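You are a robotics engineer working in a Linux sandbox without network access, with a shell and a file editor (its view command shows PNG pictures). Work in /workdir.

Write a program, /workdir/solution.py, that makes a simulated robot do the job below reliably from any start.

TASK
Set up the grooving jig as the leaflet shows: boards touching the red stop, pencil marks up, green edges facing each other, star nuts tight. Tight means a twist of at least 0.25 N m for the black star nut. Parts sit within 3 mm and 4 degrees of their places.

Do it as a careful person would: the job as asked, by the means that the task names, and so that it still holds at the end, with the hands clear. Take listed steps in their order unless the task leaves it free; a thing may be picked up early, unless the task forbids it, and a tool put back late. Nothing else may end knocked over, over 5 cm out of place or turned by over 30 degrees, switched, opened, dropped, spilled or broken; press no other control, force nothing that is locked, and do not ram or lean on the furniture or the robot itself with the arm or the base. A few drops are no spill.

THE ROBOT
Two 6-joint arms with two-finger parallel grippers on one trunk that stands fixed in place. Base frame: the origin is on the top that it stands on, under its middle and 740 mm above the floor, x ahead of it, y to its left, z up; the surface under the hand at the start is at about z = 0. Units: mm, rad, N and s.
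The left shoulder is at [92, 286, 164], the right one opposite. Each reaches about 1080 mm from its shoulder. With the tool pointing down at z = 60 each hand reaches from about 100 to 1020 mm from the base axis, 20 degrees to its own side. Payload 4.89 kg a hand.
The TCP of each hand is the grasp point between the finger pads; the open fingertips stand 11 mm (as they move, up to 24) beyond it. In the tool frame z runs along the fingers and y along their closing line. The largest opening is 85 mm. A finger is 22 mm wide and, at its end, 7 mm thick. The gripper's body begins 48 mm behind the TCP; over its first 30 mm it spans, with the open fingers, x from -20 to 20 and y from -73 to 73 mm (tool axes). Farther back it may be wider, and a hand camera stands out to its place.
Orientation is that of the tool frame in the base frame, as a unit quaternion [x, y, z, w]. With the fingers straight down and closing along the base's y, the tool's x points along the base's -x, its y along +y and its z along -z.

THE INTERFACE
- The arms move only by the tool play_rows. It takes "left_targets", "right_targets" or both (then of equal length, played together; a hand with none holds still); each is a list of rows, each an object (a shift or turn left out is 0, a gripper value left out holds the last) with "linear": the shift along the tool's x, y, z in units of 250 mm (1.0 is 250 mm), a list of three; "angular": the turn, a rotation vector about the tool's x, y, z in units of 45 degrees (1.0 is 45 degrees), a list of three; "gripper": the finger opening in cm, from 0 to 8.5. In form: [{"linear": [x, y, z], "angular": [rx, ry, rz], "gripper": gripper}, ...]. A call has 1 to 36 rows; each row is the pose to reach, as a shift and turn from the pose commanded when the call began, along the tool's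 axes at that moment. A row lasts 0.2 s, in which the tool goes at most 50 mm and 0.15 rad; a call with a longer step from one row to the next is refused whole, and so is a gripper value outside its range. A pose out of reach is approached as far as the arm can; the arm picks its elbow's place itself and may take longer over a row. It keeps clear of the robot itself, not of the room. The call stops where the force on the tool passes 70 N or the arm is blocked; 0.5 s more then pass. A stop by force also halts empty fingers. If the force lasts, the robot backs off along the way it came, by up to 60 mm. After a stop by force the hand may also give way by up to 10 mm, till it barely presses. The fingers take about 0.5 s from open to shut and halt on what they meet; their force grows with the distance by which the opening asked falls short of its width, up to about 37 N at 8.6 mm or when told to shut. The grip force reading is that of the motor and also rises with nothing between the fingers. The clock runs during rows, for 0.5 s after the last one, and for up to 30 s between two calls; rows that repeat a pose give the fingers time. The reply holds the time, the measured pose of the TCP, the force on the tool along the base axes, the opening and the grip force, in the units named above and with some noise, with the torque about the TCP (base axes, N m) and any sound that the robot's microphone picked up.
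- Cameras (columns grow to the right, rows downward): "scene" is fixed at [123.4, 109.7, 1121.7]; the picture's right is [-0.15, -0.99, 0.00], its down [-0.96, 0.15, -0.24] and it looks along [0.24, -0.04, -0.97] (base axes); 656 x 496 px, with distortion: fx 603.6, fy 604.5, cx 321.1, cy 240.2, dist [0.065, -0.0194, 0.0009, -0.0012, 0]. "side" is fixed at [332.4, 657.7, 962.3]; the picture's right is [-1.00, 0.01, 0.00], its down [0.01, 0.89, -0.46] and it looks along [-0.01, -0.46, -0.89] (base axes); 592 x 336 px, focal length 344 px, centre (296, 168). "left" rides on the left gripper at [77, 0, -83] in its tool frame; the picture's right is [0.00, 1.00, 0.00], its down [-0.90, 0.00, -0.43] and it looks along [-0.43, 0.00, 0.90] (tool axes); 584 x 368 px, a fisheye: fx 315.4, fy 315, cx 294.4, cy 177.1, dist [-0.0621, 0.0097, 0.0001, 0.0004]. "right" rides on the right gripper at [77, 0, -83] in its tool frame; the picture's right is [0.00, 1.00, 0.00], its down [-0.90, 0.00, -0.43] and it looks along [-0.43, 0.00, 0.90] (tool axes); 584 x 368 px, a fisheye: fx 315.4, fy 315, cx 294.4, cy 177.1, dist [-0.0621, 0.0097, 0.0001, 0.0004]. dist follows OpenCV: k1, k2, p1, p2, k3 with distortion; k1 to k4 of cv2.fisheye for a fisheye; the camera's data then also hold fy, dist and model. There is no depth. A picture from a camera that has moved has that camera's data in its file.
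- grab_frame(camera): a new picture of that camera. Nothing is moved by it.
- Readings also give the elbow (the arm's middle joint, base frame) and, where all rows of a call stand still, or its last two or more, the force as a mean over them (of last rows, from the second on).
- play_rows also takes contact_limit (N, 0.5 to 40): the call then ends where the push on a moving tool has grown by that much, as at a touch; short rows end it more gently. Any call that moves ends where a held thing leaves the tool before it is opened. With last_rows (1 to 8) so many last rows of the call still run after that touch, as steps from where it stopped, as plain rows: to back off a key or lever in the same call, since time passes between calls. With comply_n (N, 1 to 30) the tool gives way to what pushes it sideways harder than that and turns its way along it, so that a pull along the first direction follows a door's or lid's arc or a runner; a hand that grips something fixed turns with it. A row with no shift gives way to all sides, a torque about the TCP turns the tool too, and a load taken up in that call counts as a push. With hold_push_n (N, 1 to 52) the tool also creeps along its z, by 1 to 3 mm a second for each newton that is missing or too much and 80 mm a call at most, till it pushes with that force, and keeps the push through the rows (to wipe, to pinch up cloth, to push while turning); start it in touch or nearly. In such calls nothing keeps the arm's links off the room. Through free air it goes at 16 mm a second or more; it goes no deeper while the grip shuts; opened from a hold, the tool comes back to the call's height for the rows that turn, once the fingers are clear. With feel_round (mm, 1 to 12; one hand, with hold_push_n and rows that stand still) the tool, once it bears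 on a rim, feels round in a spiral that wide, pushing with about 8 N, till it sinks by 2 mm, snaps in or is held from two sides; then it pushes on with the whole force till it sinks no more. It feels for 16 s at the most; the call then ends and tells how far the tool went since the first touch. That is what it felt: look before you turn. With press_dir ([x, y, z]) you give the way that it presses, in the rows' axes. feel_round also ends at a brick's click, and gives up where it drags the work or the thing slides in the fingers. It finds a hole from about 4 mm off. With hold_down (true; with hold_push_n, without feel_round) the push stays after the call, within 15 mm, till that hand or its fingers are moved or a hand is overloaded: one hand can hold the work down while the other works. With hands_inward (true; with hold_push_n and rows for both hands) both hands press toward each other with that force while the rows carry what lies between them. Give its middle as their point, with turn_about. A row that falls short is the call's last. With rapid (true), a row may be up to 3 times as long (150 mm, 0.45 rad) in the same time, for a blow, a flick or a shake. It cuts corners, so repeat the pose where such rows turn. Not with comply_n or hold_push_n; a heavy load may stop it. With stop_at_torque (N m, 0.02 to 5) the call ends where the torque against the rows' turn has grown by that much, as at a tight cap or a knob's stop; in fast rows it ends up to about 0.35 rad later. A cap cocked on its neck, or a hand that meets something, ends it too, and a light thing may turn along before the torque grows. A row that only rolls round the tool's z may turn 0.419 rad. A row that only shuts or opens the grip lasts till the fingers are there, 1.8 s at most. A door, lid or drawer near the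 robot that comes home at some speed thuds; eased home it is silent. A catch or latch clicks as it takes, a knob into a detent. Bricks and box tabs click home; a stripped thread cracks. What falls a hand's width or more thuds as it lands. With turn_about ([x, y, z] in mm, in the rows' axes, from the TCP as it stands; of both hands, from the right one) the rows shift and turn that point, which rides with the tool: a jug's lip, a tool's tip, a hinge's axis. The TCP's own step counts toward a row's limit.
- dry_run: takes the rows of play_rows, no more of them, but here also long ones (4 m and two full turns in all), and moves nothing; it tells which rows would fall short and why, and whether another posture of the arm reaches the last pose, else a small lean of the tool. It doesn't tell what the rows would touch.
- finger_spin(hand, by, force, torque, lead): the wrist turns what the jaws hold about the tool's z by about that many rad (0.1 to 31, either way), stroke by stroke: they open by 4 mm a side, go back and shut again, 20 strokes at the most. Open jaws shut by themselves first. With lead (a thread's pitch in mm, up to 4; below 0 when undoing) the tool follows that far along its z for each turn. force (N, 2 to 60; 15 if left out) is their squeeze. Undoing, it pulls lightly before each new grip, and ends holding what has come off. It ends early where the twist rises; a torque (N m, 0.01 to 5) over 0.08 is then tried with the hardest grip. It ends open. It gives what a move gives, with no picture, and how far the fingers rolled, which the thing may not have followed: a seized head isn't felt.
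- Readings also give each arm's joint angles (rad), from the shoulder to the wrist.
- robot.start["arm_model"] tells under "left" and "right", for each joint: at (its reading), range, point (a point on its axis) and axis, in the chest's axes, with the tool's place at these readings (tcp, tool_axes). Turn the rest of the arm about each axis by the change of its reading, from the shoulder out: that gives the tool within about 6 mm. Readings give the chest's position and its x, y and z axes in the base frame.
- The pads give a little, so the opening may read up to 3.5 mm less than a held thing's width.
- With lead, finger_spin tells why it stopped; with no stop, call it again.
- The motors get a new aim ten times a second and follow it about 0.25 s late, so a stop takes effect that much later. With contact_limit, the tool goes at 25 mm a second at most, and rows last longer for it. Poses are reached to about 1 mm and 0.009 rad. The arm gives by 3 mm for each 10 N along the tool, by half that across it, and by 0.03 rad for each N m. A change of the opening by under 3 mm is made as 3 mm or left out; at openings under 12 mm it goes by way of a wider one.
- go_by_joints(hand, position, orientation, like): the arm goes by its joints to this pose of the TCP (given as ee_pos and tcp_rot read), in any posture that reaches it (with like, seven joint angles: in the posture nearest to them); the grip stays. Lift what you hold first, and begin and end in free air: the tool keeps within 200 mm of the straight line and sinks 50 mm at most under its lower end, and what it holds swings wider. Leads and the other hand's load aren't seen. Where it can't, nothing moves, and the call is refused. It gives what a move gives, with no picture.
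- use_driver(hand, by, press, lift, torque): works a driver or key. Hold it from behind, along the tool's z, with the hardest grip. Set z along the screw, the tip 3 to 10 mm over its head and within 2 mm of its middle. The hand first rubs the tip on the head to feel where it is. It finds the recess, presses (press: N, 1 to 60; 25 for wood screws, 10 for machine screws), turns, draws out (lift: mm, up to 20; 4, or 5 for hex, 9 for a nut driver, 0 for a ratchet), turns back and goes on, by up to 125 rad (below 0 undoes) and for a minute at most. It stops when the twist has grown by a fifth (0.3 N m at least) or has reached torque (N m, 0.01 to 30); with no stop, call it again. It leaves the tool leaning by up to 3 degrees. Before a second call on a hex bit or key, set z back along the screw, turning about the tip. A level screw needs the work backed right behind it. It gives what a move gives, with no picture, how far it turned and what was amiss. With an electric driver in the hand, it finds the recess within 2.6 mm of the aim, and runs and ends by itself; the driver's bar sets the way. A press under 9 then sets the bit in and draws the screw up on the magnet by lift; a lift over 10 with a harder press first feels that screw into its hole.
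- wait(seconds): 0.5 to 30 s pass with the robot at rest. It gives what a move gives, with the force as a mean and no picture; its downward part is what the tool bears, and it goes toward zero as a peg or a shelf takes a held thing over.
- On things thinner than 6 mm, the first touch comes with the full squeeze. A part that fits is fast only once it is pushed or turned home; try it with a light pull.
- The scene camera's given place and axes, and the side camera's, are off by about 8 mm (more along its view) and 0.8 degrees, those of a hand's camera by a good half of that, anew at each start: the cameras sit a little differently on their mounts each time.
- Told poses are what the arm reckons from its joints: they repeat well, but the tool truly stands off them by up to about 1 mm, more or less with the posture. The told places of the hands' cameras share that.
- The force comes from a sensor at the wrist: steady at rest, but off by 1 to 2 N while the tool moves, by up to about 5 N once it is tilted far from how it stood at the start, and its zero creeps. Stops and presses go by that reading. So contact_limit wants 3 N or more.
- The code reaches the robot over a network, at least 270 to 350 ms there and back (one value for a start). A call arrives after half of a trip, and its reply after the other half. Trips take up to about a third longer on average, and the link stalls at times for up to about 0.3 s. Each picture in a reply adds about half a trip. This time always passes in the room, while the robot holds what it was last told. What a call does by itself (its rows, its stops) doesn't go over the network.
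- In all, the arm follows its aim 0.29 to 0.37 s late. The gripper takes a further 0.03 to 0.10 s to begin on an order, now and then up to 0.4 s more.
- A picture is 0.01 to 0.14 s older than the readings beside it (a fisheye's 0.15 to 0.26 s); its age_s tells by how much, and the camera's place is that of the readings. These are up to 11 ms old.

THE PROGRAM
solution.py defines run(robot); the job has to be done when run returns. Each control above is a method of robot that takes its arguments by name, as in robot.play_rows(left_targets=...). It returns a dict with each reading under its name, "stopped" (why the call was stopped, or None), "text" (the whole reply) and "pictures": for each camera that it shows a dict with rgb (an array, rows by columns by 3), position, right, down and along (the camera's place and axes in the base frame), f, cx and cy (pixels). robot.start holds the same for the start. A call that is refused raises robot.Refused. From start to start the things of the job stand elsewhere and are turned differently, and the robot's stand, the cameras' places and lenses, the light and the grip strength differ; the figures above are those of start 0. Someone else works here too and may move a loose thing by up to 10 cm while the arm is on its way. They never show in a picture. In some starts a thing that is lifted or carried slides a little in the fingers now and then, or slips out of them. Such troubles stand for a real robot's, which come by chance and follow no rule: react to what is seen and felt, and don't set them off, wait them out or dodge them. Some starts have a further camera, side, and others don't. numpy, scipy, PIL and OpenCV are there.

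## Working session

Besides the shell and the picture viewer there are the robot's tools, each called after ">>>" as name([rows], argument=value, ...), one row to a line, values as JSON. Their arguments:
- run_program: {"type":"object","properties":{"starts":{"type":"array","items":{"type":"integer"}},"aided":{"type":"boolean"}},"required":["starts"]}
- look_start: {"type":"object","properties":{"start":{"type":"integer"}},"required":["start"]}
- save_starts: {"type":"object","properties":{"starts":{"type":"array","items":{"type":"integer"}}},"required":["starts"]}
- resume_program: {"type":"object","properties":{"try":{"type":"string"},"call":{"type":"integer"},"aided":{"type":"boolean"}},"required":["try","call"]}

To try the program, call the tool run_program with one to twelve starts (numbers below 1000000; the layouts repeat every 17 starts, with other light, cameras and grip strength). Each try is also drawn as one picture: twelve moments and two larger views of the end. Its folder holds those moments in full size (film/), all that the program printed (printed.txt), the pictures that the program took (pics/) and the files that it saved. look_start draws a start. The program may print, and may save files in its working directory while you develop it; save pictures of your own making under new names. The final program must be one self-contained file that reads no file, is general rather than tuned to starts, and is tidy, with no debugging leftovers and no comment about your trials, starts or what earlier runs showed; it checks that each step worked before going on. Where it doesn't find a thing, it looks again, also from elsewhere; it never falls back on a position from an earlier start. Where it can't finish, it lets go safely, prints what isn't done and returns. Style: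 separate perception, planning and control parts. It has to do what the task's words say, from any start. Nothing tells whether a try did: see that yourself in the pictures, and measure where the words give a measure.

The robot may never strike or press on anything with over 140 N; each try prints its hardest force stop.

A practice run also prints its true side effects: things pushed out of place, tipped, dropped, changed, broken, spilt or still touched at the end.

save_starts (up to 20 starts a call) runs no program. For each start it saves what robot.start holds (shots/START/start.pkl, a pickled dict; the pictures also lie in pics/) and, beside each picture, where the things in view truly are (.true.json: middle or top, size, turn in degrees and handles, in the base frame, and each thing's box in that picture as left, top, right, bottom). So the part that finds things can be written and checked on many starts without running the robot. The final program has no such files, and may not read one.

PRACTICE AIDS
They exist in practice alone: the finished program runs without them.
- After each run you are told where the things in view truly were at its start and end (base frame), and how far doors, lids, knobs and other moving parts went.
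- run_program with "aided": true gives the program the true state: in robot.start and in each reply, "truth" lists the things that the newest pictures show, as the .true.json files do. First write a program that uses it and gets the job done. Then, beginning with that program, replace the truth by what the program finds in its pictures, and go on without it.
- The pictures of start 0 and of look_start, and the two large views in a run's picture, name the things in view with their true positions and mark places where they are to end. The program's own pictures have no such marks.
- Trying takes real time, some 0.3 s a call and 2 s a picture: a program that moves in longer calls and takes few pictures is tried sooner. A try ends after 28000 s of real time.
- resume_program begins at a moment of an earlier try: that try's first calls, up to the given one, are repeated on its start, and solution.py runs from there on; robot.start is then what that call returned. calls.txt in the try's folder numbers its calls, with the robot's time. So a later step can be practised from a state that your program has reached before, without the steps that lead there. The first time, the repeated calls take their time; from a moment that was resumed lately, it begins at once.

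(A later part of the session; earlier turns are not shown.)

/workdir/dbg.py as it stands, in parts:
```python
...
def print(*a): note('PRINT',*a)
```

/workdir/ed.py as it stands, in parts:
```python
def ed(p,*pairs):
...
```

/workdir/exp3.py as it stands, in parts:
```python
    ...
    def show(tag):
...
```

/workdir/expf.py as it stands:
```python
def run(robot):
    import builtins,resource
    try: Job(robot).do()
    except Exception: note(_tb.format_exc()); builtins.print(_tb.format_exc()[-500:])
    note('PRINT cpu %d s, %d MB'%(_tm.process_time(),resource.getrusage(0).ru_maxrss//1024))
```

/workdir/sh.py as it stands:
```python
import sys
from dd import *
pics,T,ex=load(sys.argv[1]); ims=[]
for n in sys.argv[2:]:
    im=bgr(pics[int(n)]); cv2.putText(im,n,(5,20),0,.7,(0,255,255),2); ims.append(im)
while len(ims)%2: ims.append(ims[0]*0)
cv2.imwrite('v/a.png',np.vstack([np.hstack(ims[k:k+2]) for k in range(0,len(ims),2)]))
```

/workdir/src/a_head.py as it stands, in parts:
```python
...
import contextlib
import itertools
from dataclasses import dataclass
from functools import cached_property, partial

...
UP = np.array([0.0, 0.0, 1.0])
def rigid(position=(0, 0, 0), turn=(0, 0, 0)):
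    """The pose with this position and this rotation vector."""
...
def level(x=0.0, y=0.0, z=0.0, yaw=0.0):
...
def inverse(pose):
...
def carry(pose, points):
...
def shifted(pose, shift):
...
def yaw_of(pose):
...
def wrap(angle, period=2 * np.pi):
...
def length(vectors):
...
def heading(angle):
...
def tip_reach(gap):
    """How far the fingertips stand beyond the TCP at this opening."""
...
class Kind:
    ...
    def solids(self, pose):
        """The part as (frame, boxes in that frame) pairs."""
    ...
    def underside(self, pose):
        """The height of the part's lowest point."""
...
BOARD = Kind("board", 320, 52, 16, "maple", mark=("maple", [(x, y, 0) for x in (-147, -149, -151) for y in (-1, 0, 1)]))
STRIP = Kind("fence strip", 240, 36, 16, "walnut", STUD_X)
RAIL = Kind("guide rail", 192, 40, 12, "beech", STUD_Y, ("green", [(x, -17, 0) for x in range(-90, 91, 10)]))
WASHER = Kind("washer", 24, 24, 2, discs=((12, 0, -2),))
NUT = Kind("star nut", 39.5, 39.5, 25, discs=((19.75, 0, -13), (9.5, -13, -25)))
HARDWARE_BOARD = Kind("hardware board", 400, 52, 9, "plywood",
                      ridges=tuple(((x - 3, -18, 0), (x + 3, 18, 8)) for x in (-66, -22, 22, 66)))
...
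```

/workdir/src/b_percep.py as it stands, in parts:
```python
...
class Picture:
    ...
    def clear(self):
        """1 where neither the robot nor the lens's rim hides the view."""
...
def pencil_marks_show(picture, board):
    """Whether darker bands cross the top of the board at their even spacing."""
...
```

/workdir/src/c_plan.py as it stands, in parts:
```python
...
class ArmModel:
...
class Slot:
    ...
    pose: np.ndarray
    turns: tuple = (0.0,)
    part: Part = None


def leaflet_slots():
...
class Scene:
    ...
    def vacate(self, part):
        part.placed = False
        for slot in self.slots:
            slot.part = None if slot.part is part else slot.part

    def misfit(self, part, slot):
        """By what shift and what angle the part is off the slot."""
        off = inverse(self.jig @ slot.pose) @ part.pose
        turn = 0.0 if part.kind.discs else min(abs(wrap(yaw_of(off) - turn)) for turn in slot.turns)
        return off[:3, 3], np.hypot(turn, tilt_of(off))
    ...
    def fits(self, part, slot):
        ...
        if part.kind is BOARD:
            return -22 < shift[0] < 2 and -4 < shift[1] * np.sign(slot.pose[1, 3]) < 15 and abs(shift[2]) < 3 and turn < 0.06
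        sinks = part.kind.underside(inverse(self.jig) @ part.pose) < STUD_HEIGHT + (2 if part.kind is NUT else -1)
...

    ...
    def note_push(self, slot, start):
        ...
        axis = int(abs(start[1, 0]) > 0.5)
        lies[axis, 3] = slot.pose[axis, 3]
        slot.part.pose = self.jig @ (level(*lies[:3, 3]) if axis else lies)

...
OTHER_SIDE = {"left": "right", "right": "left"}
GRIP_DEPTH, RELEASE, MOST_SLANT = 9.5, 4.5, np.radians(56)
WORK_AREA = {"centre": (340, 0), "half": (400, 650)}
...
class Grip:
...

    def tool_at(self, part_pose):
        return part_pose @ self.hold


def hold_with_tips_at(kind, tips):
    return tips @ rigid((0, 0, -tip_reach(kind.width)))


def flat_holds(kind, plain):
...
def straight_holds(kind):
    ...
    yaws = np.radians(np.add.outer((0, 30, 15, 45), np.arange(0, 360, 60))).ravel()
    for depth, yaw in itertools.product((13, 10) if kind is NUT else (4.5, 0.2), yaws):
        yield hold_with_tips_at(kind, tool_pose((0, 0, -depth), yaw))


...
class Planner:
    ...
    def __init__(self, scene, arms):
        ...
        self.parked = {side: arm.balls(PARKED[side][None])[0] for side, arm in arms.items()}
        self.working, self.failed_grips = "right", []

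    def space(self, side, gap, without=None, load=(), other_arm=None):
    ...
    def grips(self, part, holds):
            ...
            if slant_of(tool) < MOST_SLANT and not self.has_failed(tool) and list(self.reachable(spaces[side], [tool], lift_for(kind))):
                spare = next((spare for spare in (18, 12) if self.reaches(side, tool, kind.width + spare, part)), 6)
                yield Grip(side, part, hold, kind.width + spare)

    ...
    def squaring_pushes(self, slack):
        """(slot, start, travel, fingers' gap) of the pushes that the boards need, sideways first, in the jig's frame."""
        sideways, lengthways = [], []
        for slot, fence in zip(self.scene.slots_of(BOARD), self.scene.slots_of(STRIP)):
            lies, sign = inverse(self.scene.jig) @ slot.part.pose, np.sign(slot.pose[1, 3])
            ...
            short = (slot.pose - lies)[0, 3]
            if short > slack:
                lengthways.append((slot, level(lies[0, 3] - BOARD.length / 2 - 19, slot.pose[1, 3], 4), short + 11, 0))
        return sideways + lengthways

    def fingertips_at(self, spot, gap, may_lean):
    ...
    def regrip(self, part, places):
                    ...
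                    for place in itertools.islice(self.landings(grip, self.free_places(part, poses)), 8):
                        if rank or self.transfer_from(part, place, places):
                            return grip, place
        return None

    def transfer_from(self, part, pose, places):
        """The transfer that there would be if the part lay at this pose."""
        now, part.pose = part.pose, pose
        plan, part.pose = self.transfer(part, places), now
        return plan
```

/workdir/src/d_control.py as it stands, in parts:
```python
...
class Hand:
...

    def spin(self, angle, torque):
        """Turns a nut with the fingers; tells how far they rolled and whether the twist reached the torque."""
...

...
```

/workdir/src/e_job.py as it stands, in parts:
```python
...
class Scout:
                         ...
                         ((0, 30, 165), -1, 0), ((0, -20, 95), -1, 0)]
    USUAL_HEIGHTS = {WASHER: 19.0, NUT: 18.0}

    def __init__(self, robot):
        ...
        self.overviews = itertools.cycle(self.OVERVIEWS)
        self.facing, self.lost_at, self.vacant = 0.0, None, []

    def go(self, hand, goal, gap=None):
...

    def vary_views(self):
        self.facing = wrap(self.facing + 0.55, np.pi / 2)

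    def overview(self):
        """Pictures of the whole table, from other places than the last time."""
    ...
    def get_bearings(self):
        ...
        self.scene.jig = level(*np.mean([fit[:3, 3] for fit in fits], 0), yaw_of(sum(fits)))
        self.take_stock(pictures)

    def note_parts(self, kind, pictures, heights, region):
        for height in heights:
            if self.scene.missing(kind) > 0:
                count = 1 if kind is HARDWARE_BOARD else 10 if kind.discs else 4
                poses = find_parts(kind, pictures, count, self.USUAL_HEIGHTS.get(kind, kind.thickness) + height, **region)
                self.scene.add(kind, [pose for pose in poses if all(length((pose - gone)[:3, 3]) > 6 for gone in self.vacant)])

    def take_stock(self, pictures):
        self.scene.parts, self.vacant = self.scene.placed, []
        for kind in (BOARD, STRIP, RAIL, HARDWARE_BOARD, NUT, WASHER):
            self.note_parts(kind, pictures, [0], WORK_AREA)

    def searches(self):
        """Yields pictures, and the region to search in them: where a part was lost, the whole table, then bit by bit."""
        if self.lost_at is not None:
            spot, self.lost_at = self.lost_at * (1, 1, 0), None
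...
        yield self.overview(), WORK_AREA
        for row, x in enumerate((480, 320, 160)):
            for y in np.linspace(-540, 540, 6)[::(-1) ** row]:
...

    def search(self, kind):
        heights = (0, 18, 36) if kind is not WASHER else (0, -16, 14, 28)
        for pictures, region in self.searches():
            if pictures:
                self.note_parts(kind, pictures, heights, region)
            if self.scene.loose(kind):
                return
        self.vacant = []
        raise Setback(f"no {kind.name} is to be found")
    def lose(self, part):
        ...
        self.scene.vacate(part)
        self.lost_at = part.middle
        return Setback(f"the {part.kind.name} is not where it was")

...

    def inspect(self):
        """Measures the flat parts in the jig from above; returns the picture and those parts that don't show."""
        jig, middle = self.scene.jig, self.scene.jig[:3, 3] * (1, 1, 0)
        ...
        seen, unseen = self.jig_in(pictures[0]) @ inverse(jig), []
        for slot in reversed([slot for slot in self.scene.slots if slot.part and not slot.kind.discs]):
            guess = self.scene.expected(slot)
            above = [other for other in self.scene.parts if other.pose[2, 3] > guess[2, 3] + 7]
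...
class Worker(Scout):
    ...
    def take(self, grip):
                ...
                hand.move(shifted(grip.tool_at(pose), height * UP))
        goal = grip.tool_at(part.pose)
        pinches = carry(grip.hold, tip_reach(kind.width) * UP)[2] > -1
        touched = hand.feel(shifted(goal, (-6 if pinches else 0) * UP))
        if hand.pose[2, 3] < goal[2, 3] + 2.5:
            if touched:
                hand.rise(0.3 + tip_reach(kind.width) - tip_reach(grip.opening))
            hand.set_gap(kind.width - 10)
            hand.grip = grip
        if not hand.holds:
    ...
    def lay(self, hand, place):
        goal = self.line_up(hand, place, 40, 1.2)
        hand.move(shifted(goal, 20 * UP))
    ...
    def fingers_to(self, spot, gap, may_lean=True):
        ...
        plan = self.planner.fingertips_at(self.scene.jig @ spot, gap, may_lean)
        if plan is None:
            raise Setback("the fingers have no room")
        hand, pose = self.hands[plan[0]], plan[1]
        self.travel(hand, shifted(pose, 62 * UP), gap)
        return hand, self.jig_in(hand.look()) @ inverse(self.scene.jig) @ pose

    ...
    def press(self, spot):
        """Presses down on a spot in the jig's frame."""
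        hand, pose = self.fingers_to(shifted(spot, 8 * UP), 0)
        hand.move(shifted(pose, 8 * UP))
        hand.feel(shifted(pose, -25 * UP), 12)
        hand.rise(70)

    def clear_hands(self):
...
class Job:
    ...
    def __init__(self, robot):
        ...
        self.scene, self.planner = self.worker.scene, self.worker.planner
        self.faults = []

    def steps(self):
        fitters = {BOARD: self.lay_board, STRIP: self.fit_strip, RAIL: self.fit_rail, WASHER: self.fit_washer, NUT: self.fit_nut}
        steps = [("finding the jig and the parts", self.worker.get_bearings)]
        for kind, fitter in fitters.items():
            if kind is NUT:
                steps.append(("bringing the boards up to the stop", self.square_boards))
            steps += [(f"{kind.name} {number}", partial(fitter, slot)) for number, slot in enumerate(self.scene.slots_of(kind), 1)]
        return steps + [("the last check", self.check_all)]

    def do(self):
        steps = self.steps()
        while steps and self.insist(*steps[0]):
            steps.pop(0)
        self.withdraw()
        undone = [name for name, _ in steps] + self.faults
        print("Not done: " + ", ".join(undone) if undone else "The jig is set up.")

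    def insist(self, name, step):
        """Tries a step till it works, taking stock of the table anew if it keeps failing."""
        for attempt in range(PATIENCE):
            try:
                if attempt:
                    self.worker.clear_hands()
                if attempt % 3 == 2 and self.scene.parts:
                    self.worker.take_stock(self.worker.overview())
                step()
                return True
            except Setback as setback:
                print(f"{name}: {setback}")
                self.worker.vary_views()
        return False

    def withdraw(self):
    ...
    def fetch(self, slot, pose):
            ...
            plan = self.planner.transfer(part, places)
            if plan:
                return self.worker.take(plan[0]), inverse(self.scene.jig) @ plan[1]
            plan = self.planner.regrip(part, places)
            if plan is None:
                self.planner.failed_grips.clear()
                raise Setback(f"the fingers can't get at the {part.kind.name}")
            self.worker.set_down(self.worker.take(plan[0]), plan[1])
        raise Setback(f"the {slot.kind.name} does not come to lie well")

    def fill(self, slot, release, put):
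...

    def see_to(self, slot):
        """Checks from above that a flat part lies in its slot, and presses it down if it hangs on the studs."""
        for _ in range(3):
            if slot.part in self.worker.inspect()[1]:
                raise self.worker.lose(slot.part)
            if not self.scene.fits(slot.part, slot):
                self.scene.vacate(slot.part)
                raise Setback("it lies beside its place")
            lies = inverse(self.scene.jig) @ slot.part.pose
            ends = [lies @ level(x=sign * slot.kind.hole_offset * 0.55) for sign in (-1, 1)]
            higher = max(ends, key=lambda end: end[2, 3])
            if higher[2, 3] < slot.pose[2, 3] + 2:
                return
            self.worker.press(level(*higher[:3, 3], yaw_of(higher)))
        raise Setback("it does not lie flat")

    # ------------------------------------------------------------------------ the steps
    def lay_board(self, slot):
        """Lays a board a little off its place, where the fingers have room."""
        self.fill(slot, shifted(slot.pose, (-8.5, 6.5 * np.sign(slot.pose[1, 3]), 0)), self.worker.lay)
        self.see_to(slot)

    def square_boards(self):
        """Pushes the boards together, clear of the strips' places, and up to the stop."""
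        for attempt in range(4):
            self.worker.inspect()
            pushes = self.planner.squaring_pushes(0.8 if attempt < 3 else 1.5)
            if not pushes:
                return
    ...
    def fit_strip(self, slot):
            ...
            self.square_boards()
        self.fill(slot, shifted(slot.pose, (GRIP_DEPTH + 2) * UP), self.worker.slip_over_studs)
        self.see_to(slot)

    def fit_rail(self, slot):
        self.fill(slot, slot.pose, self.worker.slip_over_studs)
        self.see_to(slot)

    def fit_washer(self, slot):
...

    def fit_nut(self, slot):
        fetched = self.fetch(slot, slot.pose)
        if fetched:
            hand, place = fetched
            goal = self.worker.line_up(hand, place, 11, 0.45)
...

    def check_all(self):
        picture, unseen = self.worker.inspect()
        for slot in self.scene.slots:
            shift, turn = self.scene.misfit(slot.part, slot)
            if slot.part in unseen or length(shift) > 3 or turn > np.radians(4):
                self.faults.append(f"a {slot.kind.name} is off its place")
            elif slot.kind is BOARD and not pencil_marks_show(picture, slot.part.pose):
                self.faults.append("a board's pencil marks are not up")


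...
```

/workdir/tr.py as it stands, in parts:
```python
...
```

```bash
cd /workdir && python3 - <<'E'
from ed import ed
ed('a_head.py','import itertools\n','import itertools\nfrom collections import Counter\n',
'from functools import cached_property, partial','from functools import cached_property')
ed('c_plan.py',
'''    turns: tuple = (0.0,)
    part: Part = None
''','''    turns: tuple = (0.0,)
    part: Part = None
    checked: bool = False
''',
'''        for slot in self.slots:
            slot.part = None if slot.part is part else slot.part
''','''        for slot in self.slots:
            if slot.part is part:
                slot.part, slot.checked = None, False

    def name_of(self, slot):
        return f"{slot.kind.name} {self.slots_of(slot.kind).index(slot) + 1}"
''',
'return -22 < shift[0] < 2 and','return -115 < shift[0] < 2 and',
'''    def tool_at(self, part_pose):
        return part_pose @ self.hold
''','''    def tool_at(self, part_pose):
        return part_pose @ self.hold


def is_pinch(kind, hold):
    """Whether the fingertips are to feel their way down to what a washer lies on, and take it from there."""
    return kind is WASHER and hold[2, 3] > tip_reach(kind.width)
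''',
'(13, 10) if kind is NUT else (4.5, 0.2)','(13, 10) if kind is NUT else (4.5, -PINCH_START)',
'GRIP_DEPTH, RELEASE, MOST_SLANT = 9.5, 4.5, np.radians(56)','GRIP_DEPTH, PINCH_START, RELEASE, MOST_SLANT = 9.5, 1.5, 4.5, np.radians(56)',
'''                spare = next((spare for spare in (18, 12) if self.reaches(side, tool, kind.width + spare, part)), 6)
''','''                spares = () if is_pinch(kind, hold) else (18, 12)
                spare = next((spare for spare in spares if self.reaches(side, tool, kind.width + spare, part)), 6)
''',
'''        sideways, lengthways = [], []
''','''        from_afar, sideways, lengthways = [], [], []
''',
'''            if short > slack:
''','''            if short > 22:
                from_afar.append((slot, level(*carry(lies, (-BOARD.length / 2 - 19, 0, 0))[:2], 4), short, 0))
            elif short > slack:
''',
'''        return sideways + lengthways
''','''        return from_afar or sideways + lengthways
''',
'''    def transfer_from(self, part, pose, places):
        """The transfer that there would be if the part lay at this pose."""
        now, part.pose = part.pose, pose
        plan, part.pose = self.transfer(part, places), now
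        return plan
''','''    def drag(self, part):
        """For a part that the fingers can't get round: an arm, its pose on top of the part, and a shift to a freer spot."""
        kind, others = part.kind, Boxes(self.scene.things(part))
        body = Boxes(kind.solids(shifted(part.pose, 3 * UP)))
        upside_down = rigid(turn=(np.pi, 0, 0)) @ part.pose
        top = np.r_[part.middle[:2], -kind.underside(upside_down)] if kind.discs else part.pose[:3, 3]
        holds = righting_holds(part)[::3] if kind is NUT else fitting_holds(kind)[::3]
        for distance, way in itertools.product((25, 50, 90), heading(self.chance.permutation(12) * np.pi / 6)):
            path = np.array([rigid(step * way) for step in np.arange(5, distance + 1, 5)])
            if body.gap_to_boxes(path, others).min() > 0:
                with lying_at(part, path[-1] @ part.pose):
                    helps = next(self.grips(part, holds), None)
                plan = helps and self.fingertips_at(level(*top + 3 * UP, yaw_of(part.pose)), 0, True)
                if plan and self.reaches(plan[0], path[-1] @ plan[1], 0, part):
                    return *plan, distance * way
        return None


@contextlib.contextmanager
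def lying_at(part, pose):
    """Lets plans be made as if the part lay at this pose."""
    now, part.pose = part.pose, pose
    yield
    part.pose = now
''',
'''                        if rank or self.transfer_from(part, place, places):
                            return grip, place
''','''                        with lying_at(part, place):
                            if rank or self.transfer(part, places):
                                return grip, place
''',
'''        self.working, self.failed_grips = "right", []
''','''        self.working, self.failed_grips, self.chance = "right", [], np.random.default_rng(0)
''')
ed('d_control.py','''    def spin(self, angle''','''    def wipe(self, shift, force):
        """Moves the tool along a surface while it presses on it."""
        self.play(self.arm.rows_through([self.aim, shifted(self.aim, shift)], 4, ROW_TURN), hold_push_n=force)
        self.aim = self.pose

    def spin(self, angle''')
ed('e_job.py',
'''    USUAL_HEIGHTS = {WASHER: 19.0, NUT: 18.0}
''','''    HEIGHTS = {BOARD: (16, 36, 56), STRIP: (16, 36, 56), RAIL: (12, 32, 52), HARDWARE_BOARD: (9,),
               NUT: (18, 36, 54), WASHER: (19, 3, 35, 47)}    # at which a kind is looked for, the usual one first
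''',
'''        self.facing, self.lost_at, self.vacant = 0.0, None, []
''','''        self.oriented, self.facing, self.lost_at, self.vacant = False, 0.0, None, []
''',
'''    def vary_views(self):
        self.facing = wrap(self.facing + 0.55, np.pi / 2)

''','',
'''        self.take_stock(pictures)

    def note_parts(self, kind, pictures, heights, region):
        for height in heights:
            if self.scene.missing(kind) > 0:
                count = 1 if kind is HARDWARE_BOARD else 10 if kind.discs else 4
                poses = find_parts(kind, pictures, count, self.USUAL_HEIGHTS.get(kind, kind.thickness) + height, **region)
''','''        self.take_stock(pictures)
        self.oriented = True

    def note_parts(self, kind, pictures, heights, region):
        for height in heights:
            if self.scene.missing(kind) > 0:
                count = 1 if kind is HARDWARE_BOARD else 10 if kind.discs else 4
                poses = find_parts(kind, pictures, count, height, **region)
''',
'''        self.scene.parts, self.vacant = self.scene.placed, []
        for kind in (BOARD, STRIP, RAIL, HARDWARE_BOARD, NUT, WASHER):
            self.note_parts(kind, pictures, [0], WORK_AREA)

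    def searches(self):
        """Yields pictures, and the region to search in them: where a part was lost, the whole table, then bit by bit."""
        if self.lost_at is not None:
            spot, self.lost_at = self.lost_at * (1, 1, 0), None
            yield self.look_at(spot, 230, 3), {"centre": spot[:2], "half": (270, 270)}
        yield self.overview(), WORK_AREA
        for row, x in enumerate((480, 320, 160)):
            for y in np.linspace(-540, 540, 6)[::(-1) ** row]:
                yield self.look_at(np.array([x, y, 0.0]), 170, 2), {"centre": (x, y), "half": (200, 200)}

    def search(self, kind):
        heights = (0, 18, 36) if kind is not WASHER else (0, -16, 14, 28)
        for pictures, region in self.searches():
            if pictures:
                self.note_parts(kind, pictures, heights, region)
            if self.scene.loose(kind):
                return
''','''        """Notes the loose parts anew; one that doesn't show now is taken to be where it was, till a close look tells."""
        before = {kind: [part.pose for part in self.scene.loose(kind)] for kind in self.HEIGHTS}
        self.scene.parts = self.scene.placed
        for kind, heights in self.HEIGHTS.items():
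            self.note_parts(kind, pictures, heights[:1], WORK_AREA)
            self.scene.add(kind, before[kind])
            self.note_parts(kind, pictures, heights[1:], WORK_AREA)

    def look_round(self):
        """Takes stock from other sides than before, closely where a part was lost."""
        self.facing = wrap(self.facing + 0.55, np.pi / 2)
        close = [] if self.lost_at is None else self.look_at(self.lost_at * (1, 1, 0), 210, 3)
        self.take_stock(close + self.overview())

    def search(self, kind):
        """Looks over the table bit by bit, outward from where a part was last lost."""
        start = self.scene.jig[:3, 3] if self.lost_at is None else self.lost_at
        spots = np.mgrid[140:561:140, -550:551:220, 0:1].reshape(3, -1).T.astype(float)
        for spot in sorted(spots, key=lambda spot: length(spot - start)):
            self.note_parts(kind, self.look_at(spot, 150, 2), self.HEIGHTS[kind], {"centre": spot[:2], "half": (200, 200)})
            if self.scene.loose(kind):
                return
''',
'''    def inspect(self):
        """Measures the flat parts in the jig from above; returns the picture and those parts that don't show."""''',
'''    def inspect(self, slots):
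        """Measures the flat parts in these slots from above; returns the picture and those parts that don't show."""''',
'''        for slot in reversed([slot for slot in self.scene.slots if slot.part and not slot.kind.discs]):
''','''        for slot in slots:
''',
'''        goal = grip.tool_at(part.pose)
        pinches = carry(grip.hold, tip_reach(kind.width) * UP)[2] > -1
        touched = hand.feel(shifted(goal, (-6 if pinches else 0) * UP))
        if hand.pose[2, 3] < goal[2, 3] + 2.5:
            if touched:
                hand.rise(0.3 + tip_reach(kind.width) - tip_reach(grip.opening))
            hand.set_gap(kind.width - 10)
''','''        goal, deeper = grip.tool_at(part.pose), (PINCH_START + kind.thickness) * is_pinch(kind, grip.hold)
        touched = hand.feel(shifted(goal, -2 * deeper * UP), step=2 if deeper else 4)
        if hand.pose[2, 3] < goal[2, 3] + 2.5:
            if touched or deeper:
                hand.rise(0.3 + tip_reach(kind.width) - tip_reach(grip.opening) if touched else deeper)
            hand.set_gap(kind.width - 10)
''',
'self.line_up(hand, place, 40, 1.2)','self.line_up(hand, place, 40, 0.7)',
'''        """Presses down on a spot in the jig's frame."""
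        hand, pose = self.fingers_to(shifted(spot, 8 * UP), 0)
        hand.move(shifted(pose, 8 * UP))
        hand.feel(shifted(pose, -25 * UP), 12)
        hand.rise(70)
''','''        """Presses down on a spot in the jig's frame; tells how far above it the fingers were stopped."""
        hand, pose = self.fingers_to(shifted(spot, 24 * UP), 0)
        hand.move(pose)
        hand.feel(shifted(pose, -32 * UP), 12)
        height = (hand.pose - pose)[2, 3] + 24
        hand.rise(70)
        return height

    def drag(self, part, side, pose, shift):
        """Sets the shut fingers on top of a part and draws it along."""
        hand = self.hands[side]
        self.travel(hand, shifted(pose, 62 * UP), 0)
        hand.move(shifted(pose, 12 * UP))
        if not hand.feel(shifted(pose, -12 * UP)):
            raise self.lose(part)
        hand.wipe(shift, 8)
        part.pose = shifted(part.pose, shift)
        hand.rise(62)
''',
'''        self.faults = []

    def steps(self):
        fitters = {BOARD: self.lay_board, STRIP: self.fit_strip, RAIL: self.fit_rail, WASHER: self.fit_washer, NUT: self.fit_nut}
        steps = [("finding the jig and the parts", self.worker.get_bearings)]
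        for kind, fitter in fitters.items():
            if kind is NUT:
                steps.append(("bringing the boards up to the stop", self.square_boards))
            steps += [(f"{kind.name} {number}", partial(fitter, slot)) for number, slot in enumerate(self.scene.slots_of(kind), 1)]
        return steps + [("the last check", self.check_all)]

    def do(self):
        steps = self.steps()
        while steps and self.insist(*steps[0]):
            steps.pop(0)
        self.withdraw()
        undone = [name for name, _ in steps] + self.faults
        print("Not done: " + ", ".join(undone) if undone else "The jig is set up.")

    def insist(self, name, step):
        """Tries a step till it works, taking stock of the table anew if it keeps failing."""
        for attempt in range(PATIENCE):
            try:
                if attempt:
                    self.worker.clear_hands()
                if attempt % 3 == 2 and self.scene.parts:
                    self.worker.take_stock(self.worker.overview())
                step()
                return True
            except Setback as setback:
                print(f"{name}: {setback}")
                self.worker.vary_views()
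        return False
''','''        self.step, self.faults = "finding the jig and the parts", ["the last check"]

    def do(self):
        """Works through the steps; after a setback it tidies up and goes on from the first one that isn't done."""
        setbacks = Counter()
        while setbacks[self.step] < PATIENCE:
            try:
                if setbacks:
                    self.recover()
                self.work()
                break
            except Setback as setback:
                print(f"{self.step}: {setback}")
                setbacks[self.step] += 1
        self.withdraw()
        undone = [self.scene.name_of(slot) for slot in self.scene.slots if not slot.checked] + self.faults
        print("Not done: " + ", ".join(undone) if undone else "The jig is set up.")

    def work(self):
        fitters = {BOARD: self.lay_board, STRIP: self.fit_strip, RAIL: self.fit_rail, WASHER: self.fit_washer, NUT: self.fit_nut}
        if not self.worker.oriented:
            self.worker.get_bearings()
        for slot in self.scene.slots:
            if not slot.checked:
                self.step = self.scene.name_of(slot)
                fitters[slot.kind](slot)
                slot.checked = True
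        self.step = "the last check"
        self.faults = list(self.board_faults())

    def recover(self):
        self.worker.clear_hands()
        if self.worker.oriented:
            self.worker.look_round()
''',
'''            if plan is None:
                self.planner.failed_grips.clear()
                raise Setback(f"the fingers can't get at the {part.kind.name}")
            self.worker.set_down(self.worker.take(plan[0]), plan[1])
''','''            if plan:
                self.worker.set_down(self.worker.take(plan[0]), plan[1])
                continue
            self.planner.failed_grips.clear()
            plan = self.planner.drag(part)
            if plan is None:
                raise Setback(f"the fingers can't get at the {part.kind.name}")
            self.worker.drag(part, *plan)
''',
'''        """Checks from above that a flat part lies in its slot, and presses it down if it hangs on the studs."""
        for _ in range(3):
            if slot.part in self.worker.inspect()[1]:
                raise self.worker.lose(slot.part)
            if not self.scene.fits(slot.part, slot):
                self.scene.vacate(slot.part)
                raise Setback("it lies beside its place")
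            lies = inverse(self.scene.jig) @ slot.part.pose
            ends = [lies @ level(x=sign * slot.kind.hole_offset * 0.55) for sign in (-1, 1)]
            higher = max(ends, key=lambda end: end[2, 3])
            if higher[2, 3] < slot.pose[2, 3] + 2:
                return
            self.worker.press(level(*higher[:3, 3], yaw_of(higher)))
        raise Setback("it does not lie flat")
''','''        """Checks from above that the flat parts in these slots lie there; those under others can't have left."""
        unseen = self.worker.inspect(slots)[1]
        for slot in slots:
            if slot.kind is BOARD and any(rail.part for rail in self.scene.slots_of(RAIL)):
                continue
            if slot.part in unseen:
                raise self.worker.lose(slot.part)
            if not self.scene.fits(slot.part, slot):
                self.scene.vacate(slot.part)
                raise Setback(f"a {slot.kind.name} lies beside its place")

    def seat(self, slot):
        """Checks a strip or a rail; where it seems to hang on a stud, presses it down and feels whether it lies flat."""
        self.see_to([slot])
        off = inverse(self.scene.jig @ slot.pose) @ slot.part.pose
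        for end in (level(x=sign * 0.55 * slot.kind.hole_offset) for sign in (-1, 1)):
            if (off @ end)[2, 3] > 2 and self.worker.press(slot.pose @ end) > 1.5:
                raise Setback("it does not lie flat")
        slot.part.pose = self.scene.jig @ slot.pose
''',
'    def see_to(self, slot):','    def see_to(self, slots):',
'''        """Lays a board a little off its place, where the fingers have room."""
        self.fill(slot, shifted(slot.pose, (-8.5, 6.5 * np.sign(slot.pose[1, 3]), 0)), self.worker.lay)
        self.see_to(slot)
''','''        """Lays a board a little off its place, where the fingers have room; if they have none, lets it go above it."""
        boards = self.scene.slots_of(BOARD)
        fenced = self.scene.slots_of(STRIP)[boards.index(slot)].part is not None
        crowded = any(other.part and abs(self.scene.misfit(other.part, other)[0][1]) < 4 for other in boards)
        offset = (-8.5, (0.7 if fenced else 6.5) * np.sign(slot.pose[1, 3]), (GRIP_DEPTH + 2) * (fenced or crowded))
        self.fill(slot, shifted(slot.pose, offset), self.worker.lay)
        self.see_to([other for other in boards if other.part])
''',
'''        for attempt in range(4):
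            self.worker.inspect()
            pushes = self.planner.squaring_pushes(0.8 if attempt < 3 else 1.5)
''','''        for slack in (0.8, 0.8, 0.8, 1.5, 1.5):
            self.see_to(self.scene.slots_of(BOARD))
            pushes = self.planner.squaring_pushes(slack)
''',
'''self.worker.slip_over_studs)
        self.see_to(slot)

    def fit_rail(self, slot):
        self.fill(slot, slot.pose, self.worker.slip_over_studs)
        self.see_to(slot)
''','''self.worker.slip_over_studs)
        self.seat(slot)

    def fit_rail(self, slot):
        self.fill(slot, slot.pose, self.worker.slip_over_studs)
        self.seat(slot)
''',
'''    def fit_nut(self, slot):
''','''    def fit_nut(self, slot):
        if not any(other.part for other in self.scene.slots_of(NUT)):
            self.square_boards()
''',
'''    def check_all(self):
        picture, unseen = self.worker.inspect()
        for slot in self.scene.slots:
            shift, turn = self.scene.misfit(slot.part, slot)
            if slot.part in unseen or length(shift) > 3 or turn > np.radians(4):
                self.faults.append(f"a {slot.kind.name} is off its place")
            elif slot.kind is BOARD and not pencil_marks_show(picture, slot.part.pose):
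                self.faults.append("a board's pencil marks are not up")
''','''    def board_faults(self):
        """Yields what is amiss with the boards in the finished jig."""
        picture, unseen = self.worker.inspect(self.scene.slots_of(BOARD))
        for slot in self.scene.slots_of(BOARD):
            if slot.part in unseen or length(self.scene.misfit(slot.part, slot)[0][:2]) > 2.5:
                yield f"{self.scene.name_of(slot)} at the stop"
            elif not pencil_marks_show(picture, slot.part.pose):
                yield f"{self.scene.name_of(slot)} with its pencil marks up"
''',
'''        self.lost_at = part.middle
''','''        self.lost_at = part.middle
''')
ed('c_plan.py','''    now, part.pose = part.pose, pose
    yield
    part.pose = now
''','''    now, part.pose = part.pose, pose
    try:
        yield
    finally:
        part.pose = now
''',
'''        lies[axis, 3] = slot.pose[axis, 3]
''','''        lies[axis, 3] = slot.pose[axis, 3] - 10 * (slot.pose[0, 3] - lies[0, 3] > 22)
''')
E
./build.sh "dbg.py inj.py expf.py"; grep -n "note_push" -A8 src/c_plan.py | head -12; python3 t_plan2.py "[2,9]" | cut -c1-200
```

```text
237:    def note_push(self, slot, start):
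238-        """Moves the slot's board to where a push along the x of `start` has brought it."""
239-        lies = inverse(self.jig) @ slot.part.pose
240-        axis = int(abs(start[1, 0]) > 0.5)
241-        lies[axis, 3] = slot.pose[axis, 3] - 10 * (slot.pose[0, 3] - lies[0, 3] > 22)
242-        slot.part.pose = self.jig @ (level(*lies[:3, 3]) if axis else lies)
243-
244-    def things(self, without=None):
245-        """All that stands on the table, as (frame, boxes in that frame) pairs."""Traceback (most recent call last):
  File "/workdir/t_plan2.py", line 42, in <module>
    print(s,'%.0fs'%(time.time()-t0),' '.join(out),flush=True)
    ~~~~~^^^^^^^^^^^^^^^^^^^^^^^^^^^^^^^^^^^^^^^^^^^^^^^^^^^^^
TypeError: print() got an unexpected keyword argument 'flush'
```

```bash
cd /workdir && cat build.sh && wc -l src/*.py && ls runs | tail -30
```

```text
#!/bin/bash
# usage: build.sh [experiment file]
cd /workdir; cat src/[a-e]_*.py $1 > solution.py; python3 -m py_compile solution.py
   187 src/a_head.py
   551 src/b_percep.py
   266 src/b_q_round.py
   554 src/c_plan.py
   111 src/d_control.py
   574 src/e_job.py
  2243 total
006_start40
006_start51
006_start7
007_start11
007_start2
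007_start4
007_start5
008_start4
009_start11
009_start5
009_start68
009_start69
009_start75
009_start76
009_start77
009_start83
010_start68
010_start77
011_start0
011_start1
012_start11
012_start5
012_start69
012_start75
012_start76
012_start78
012_start80
012_start81
012_start83
012_start84
```

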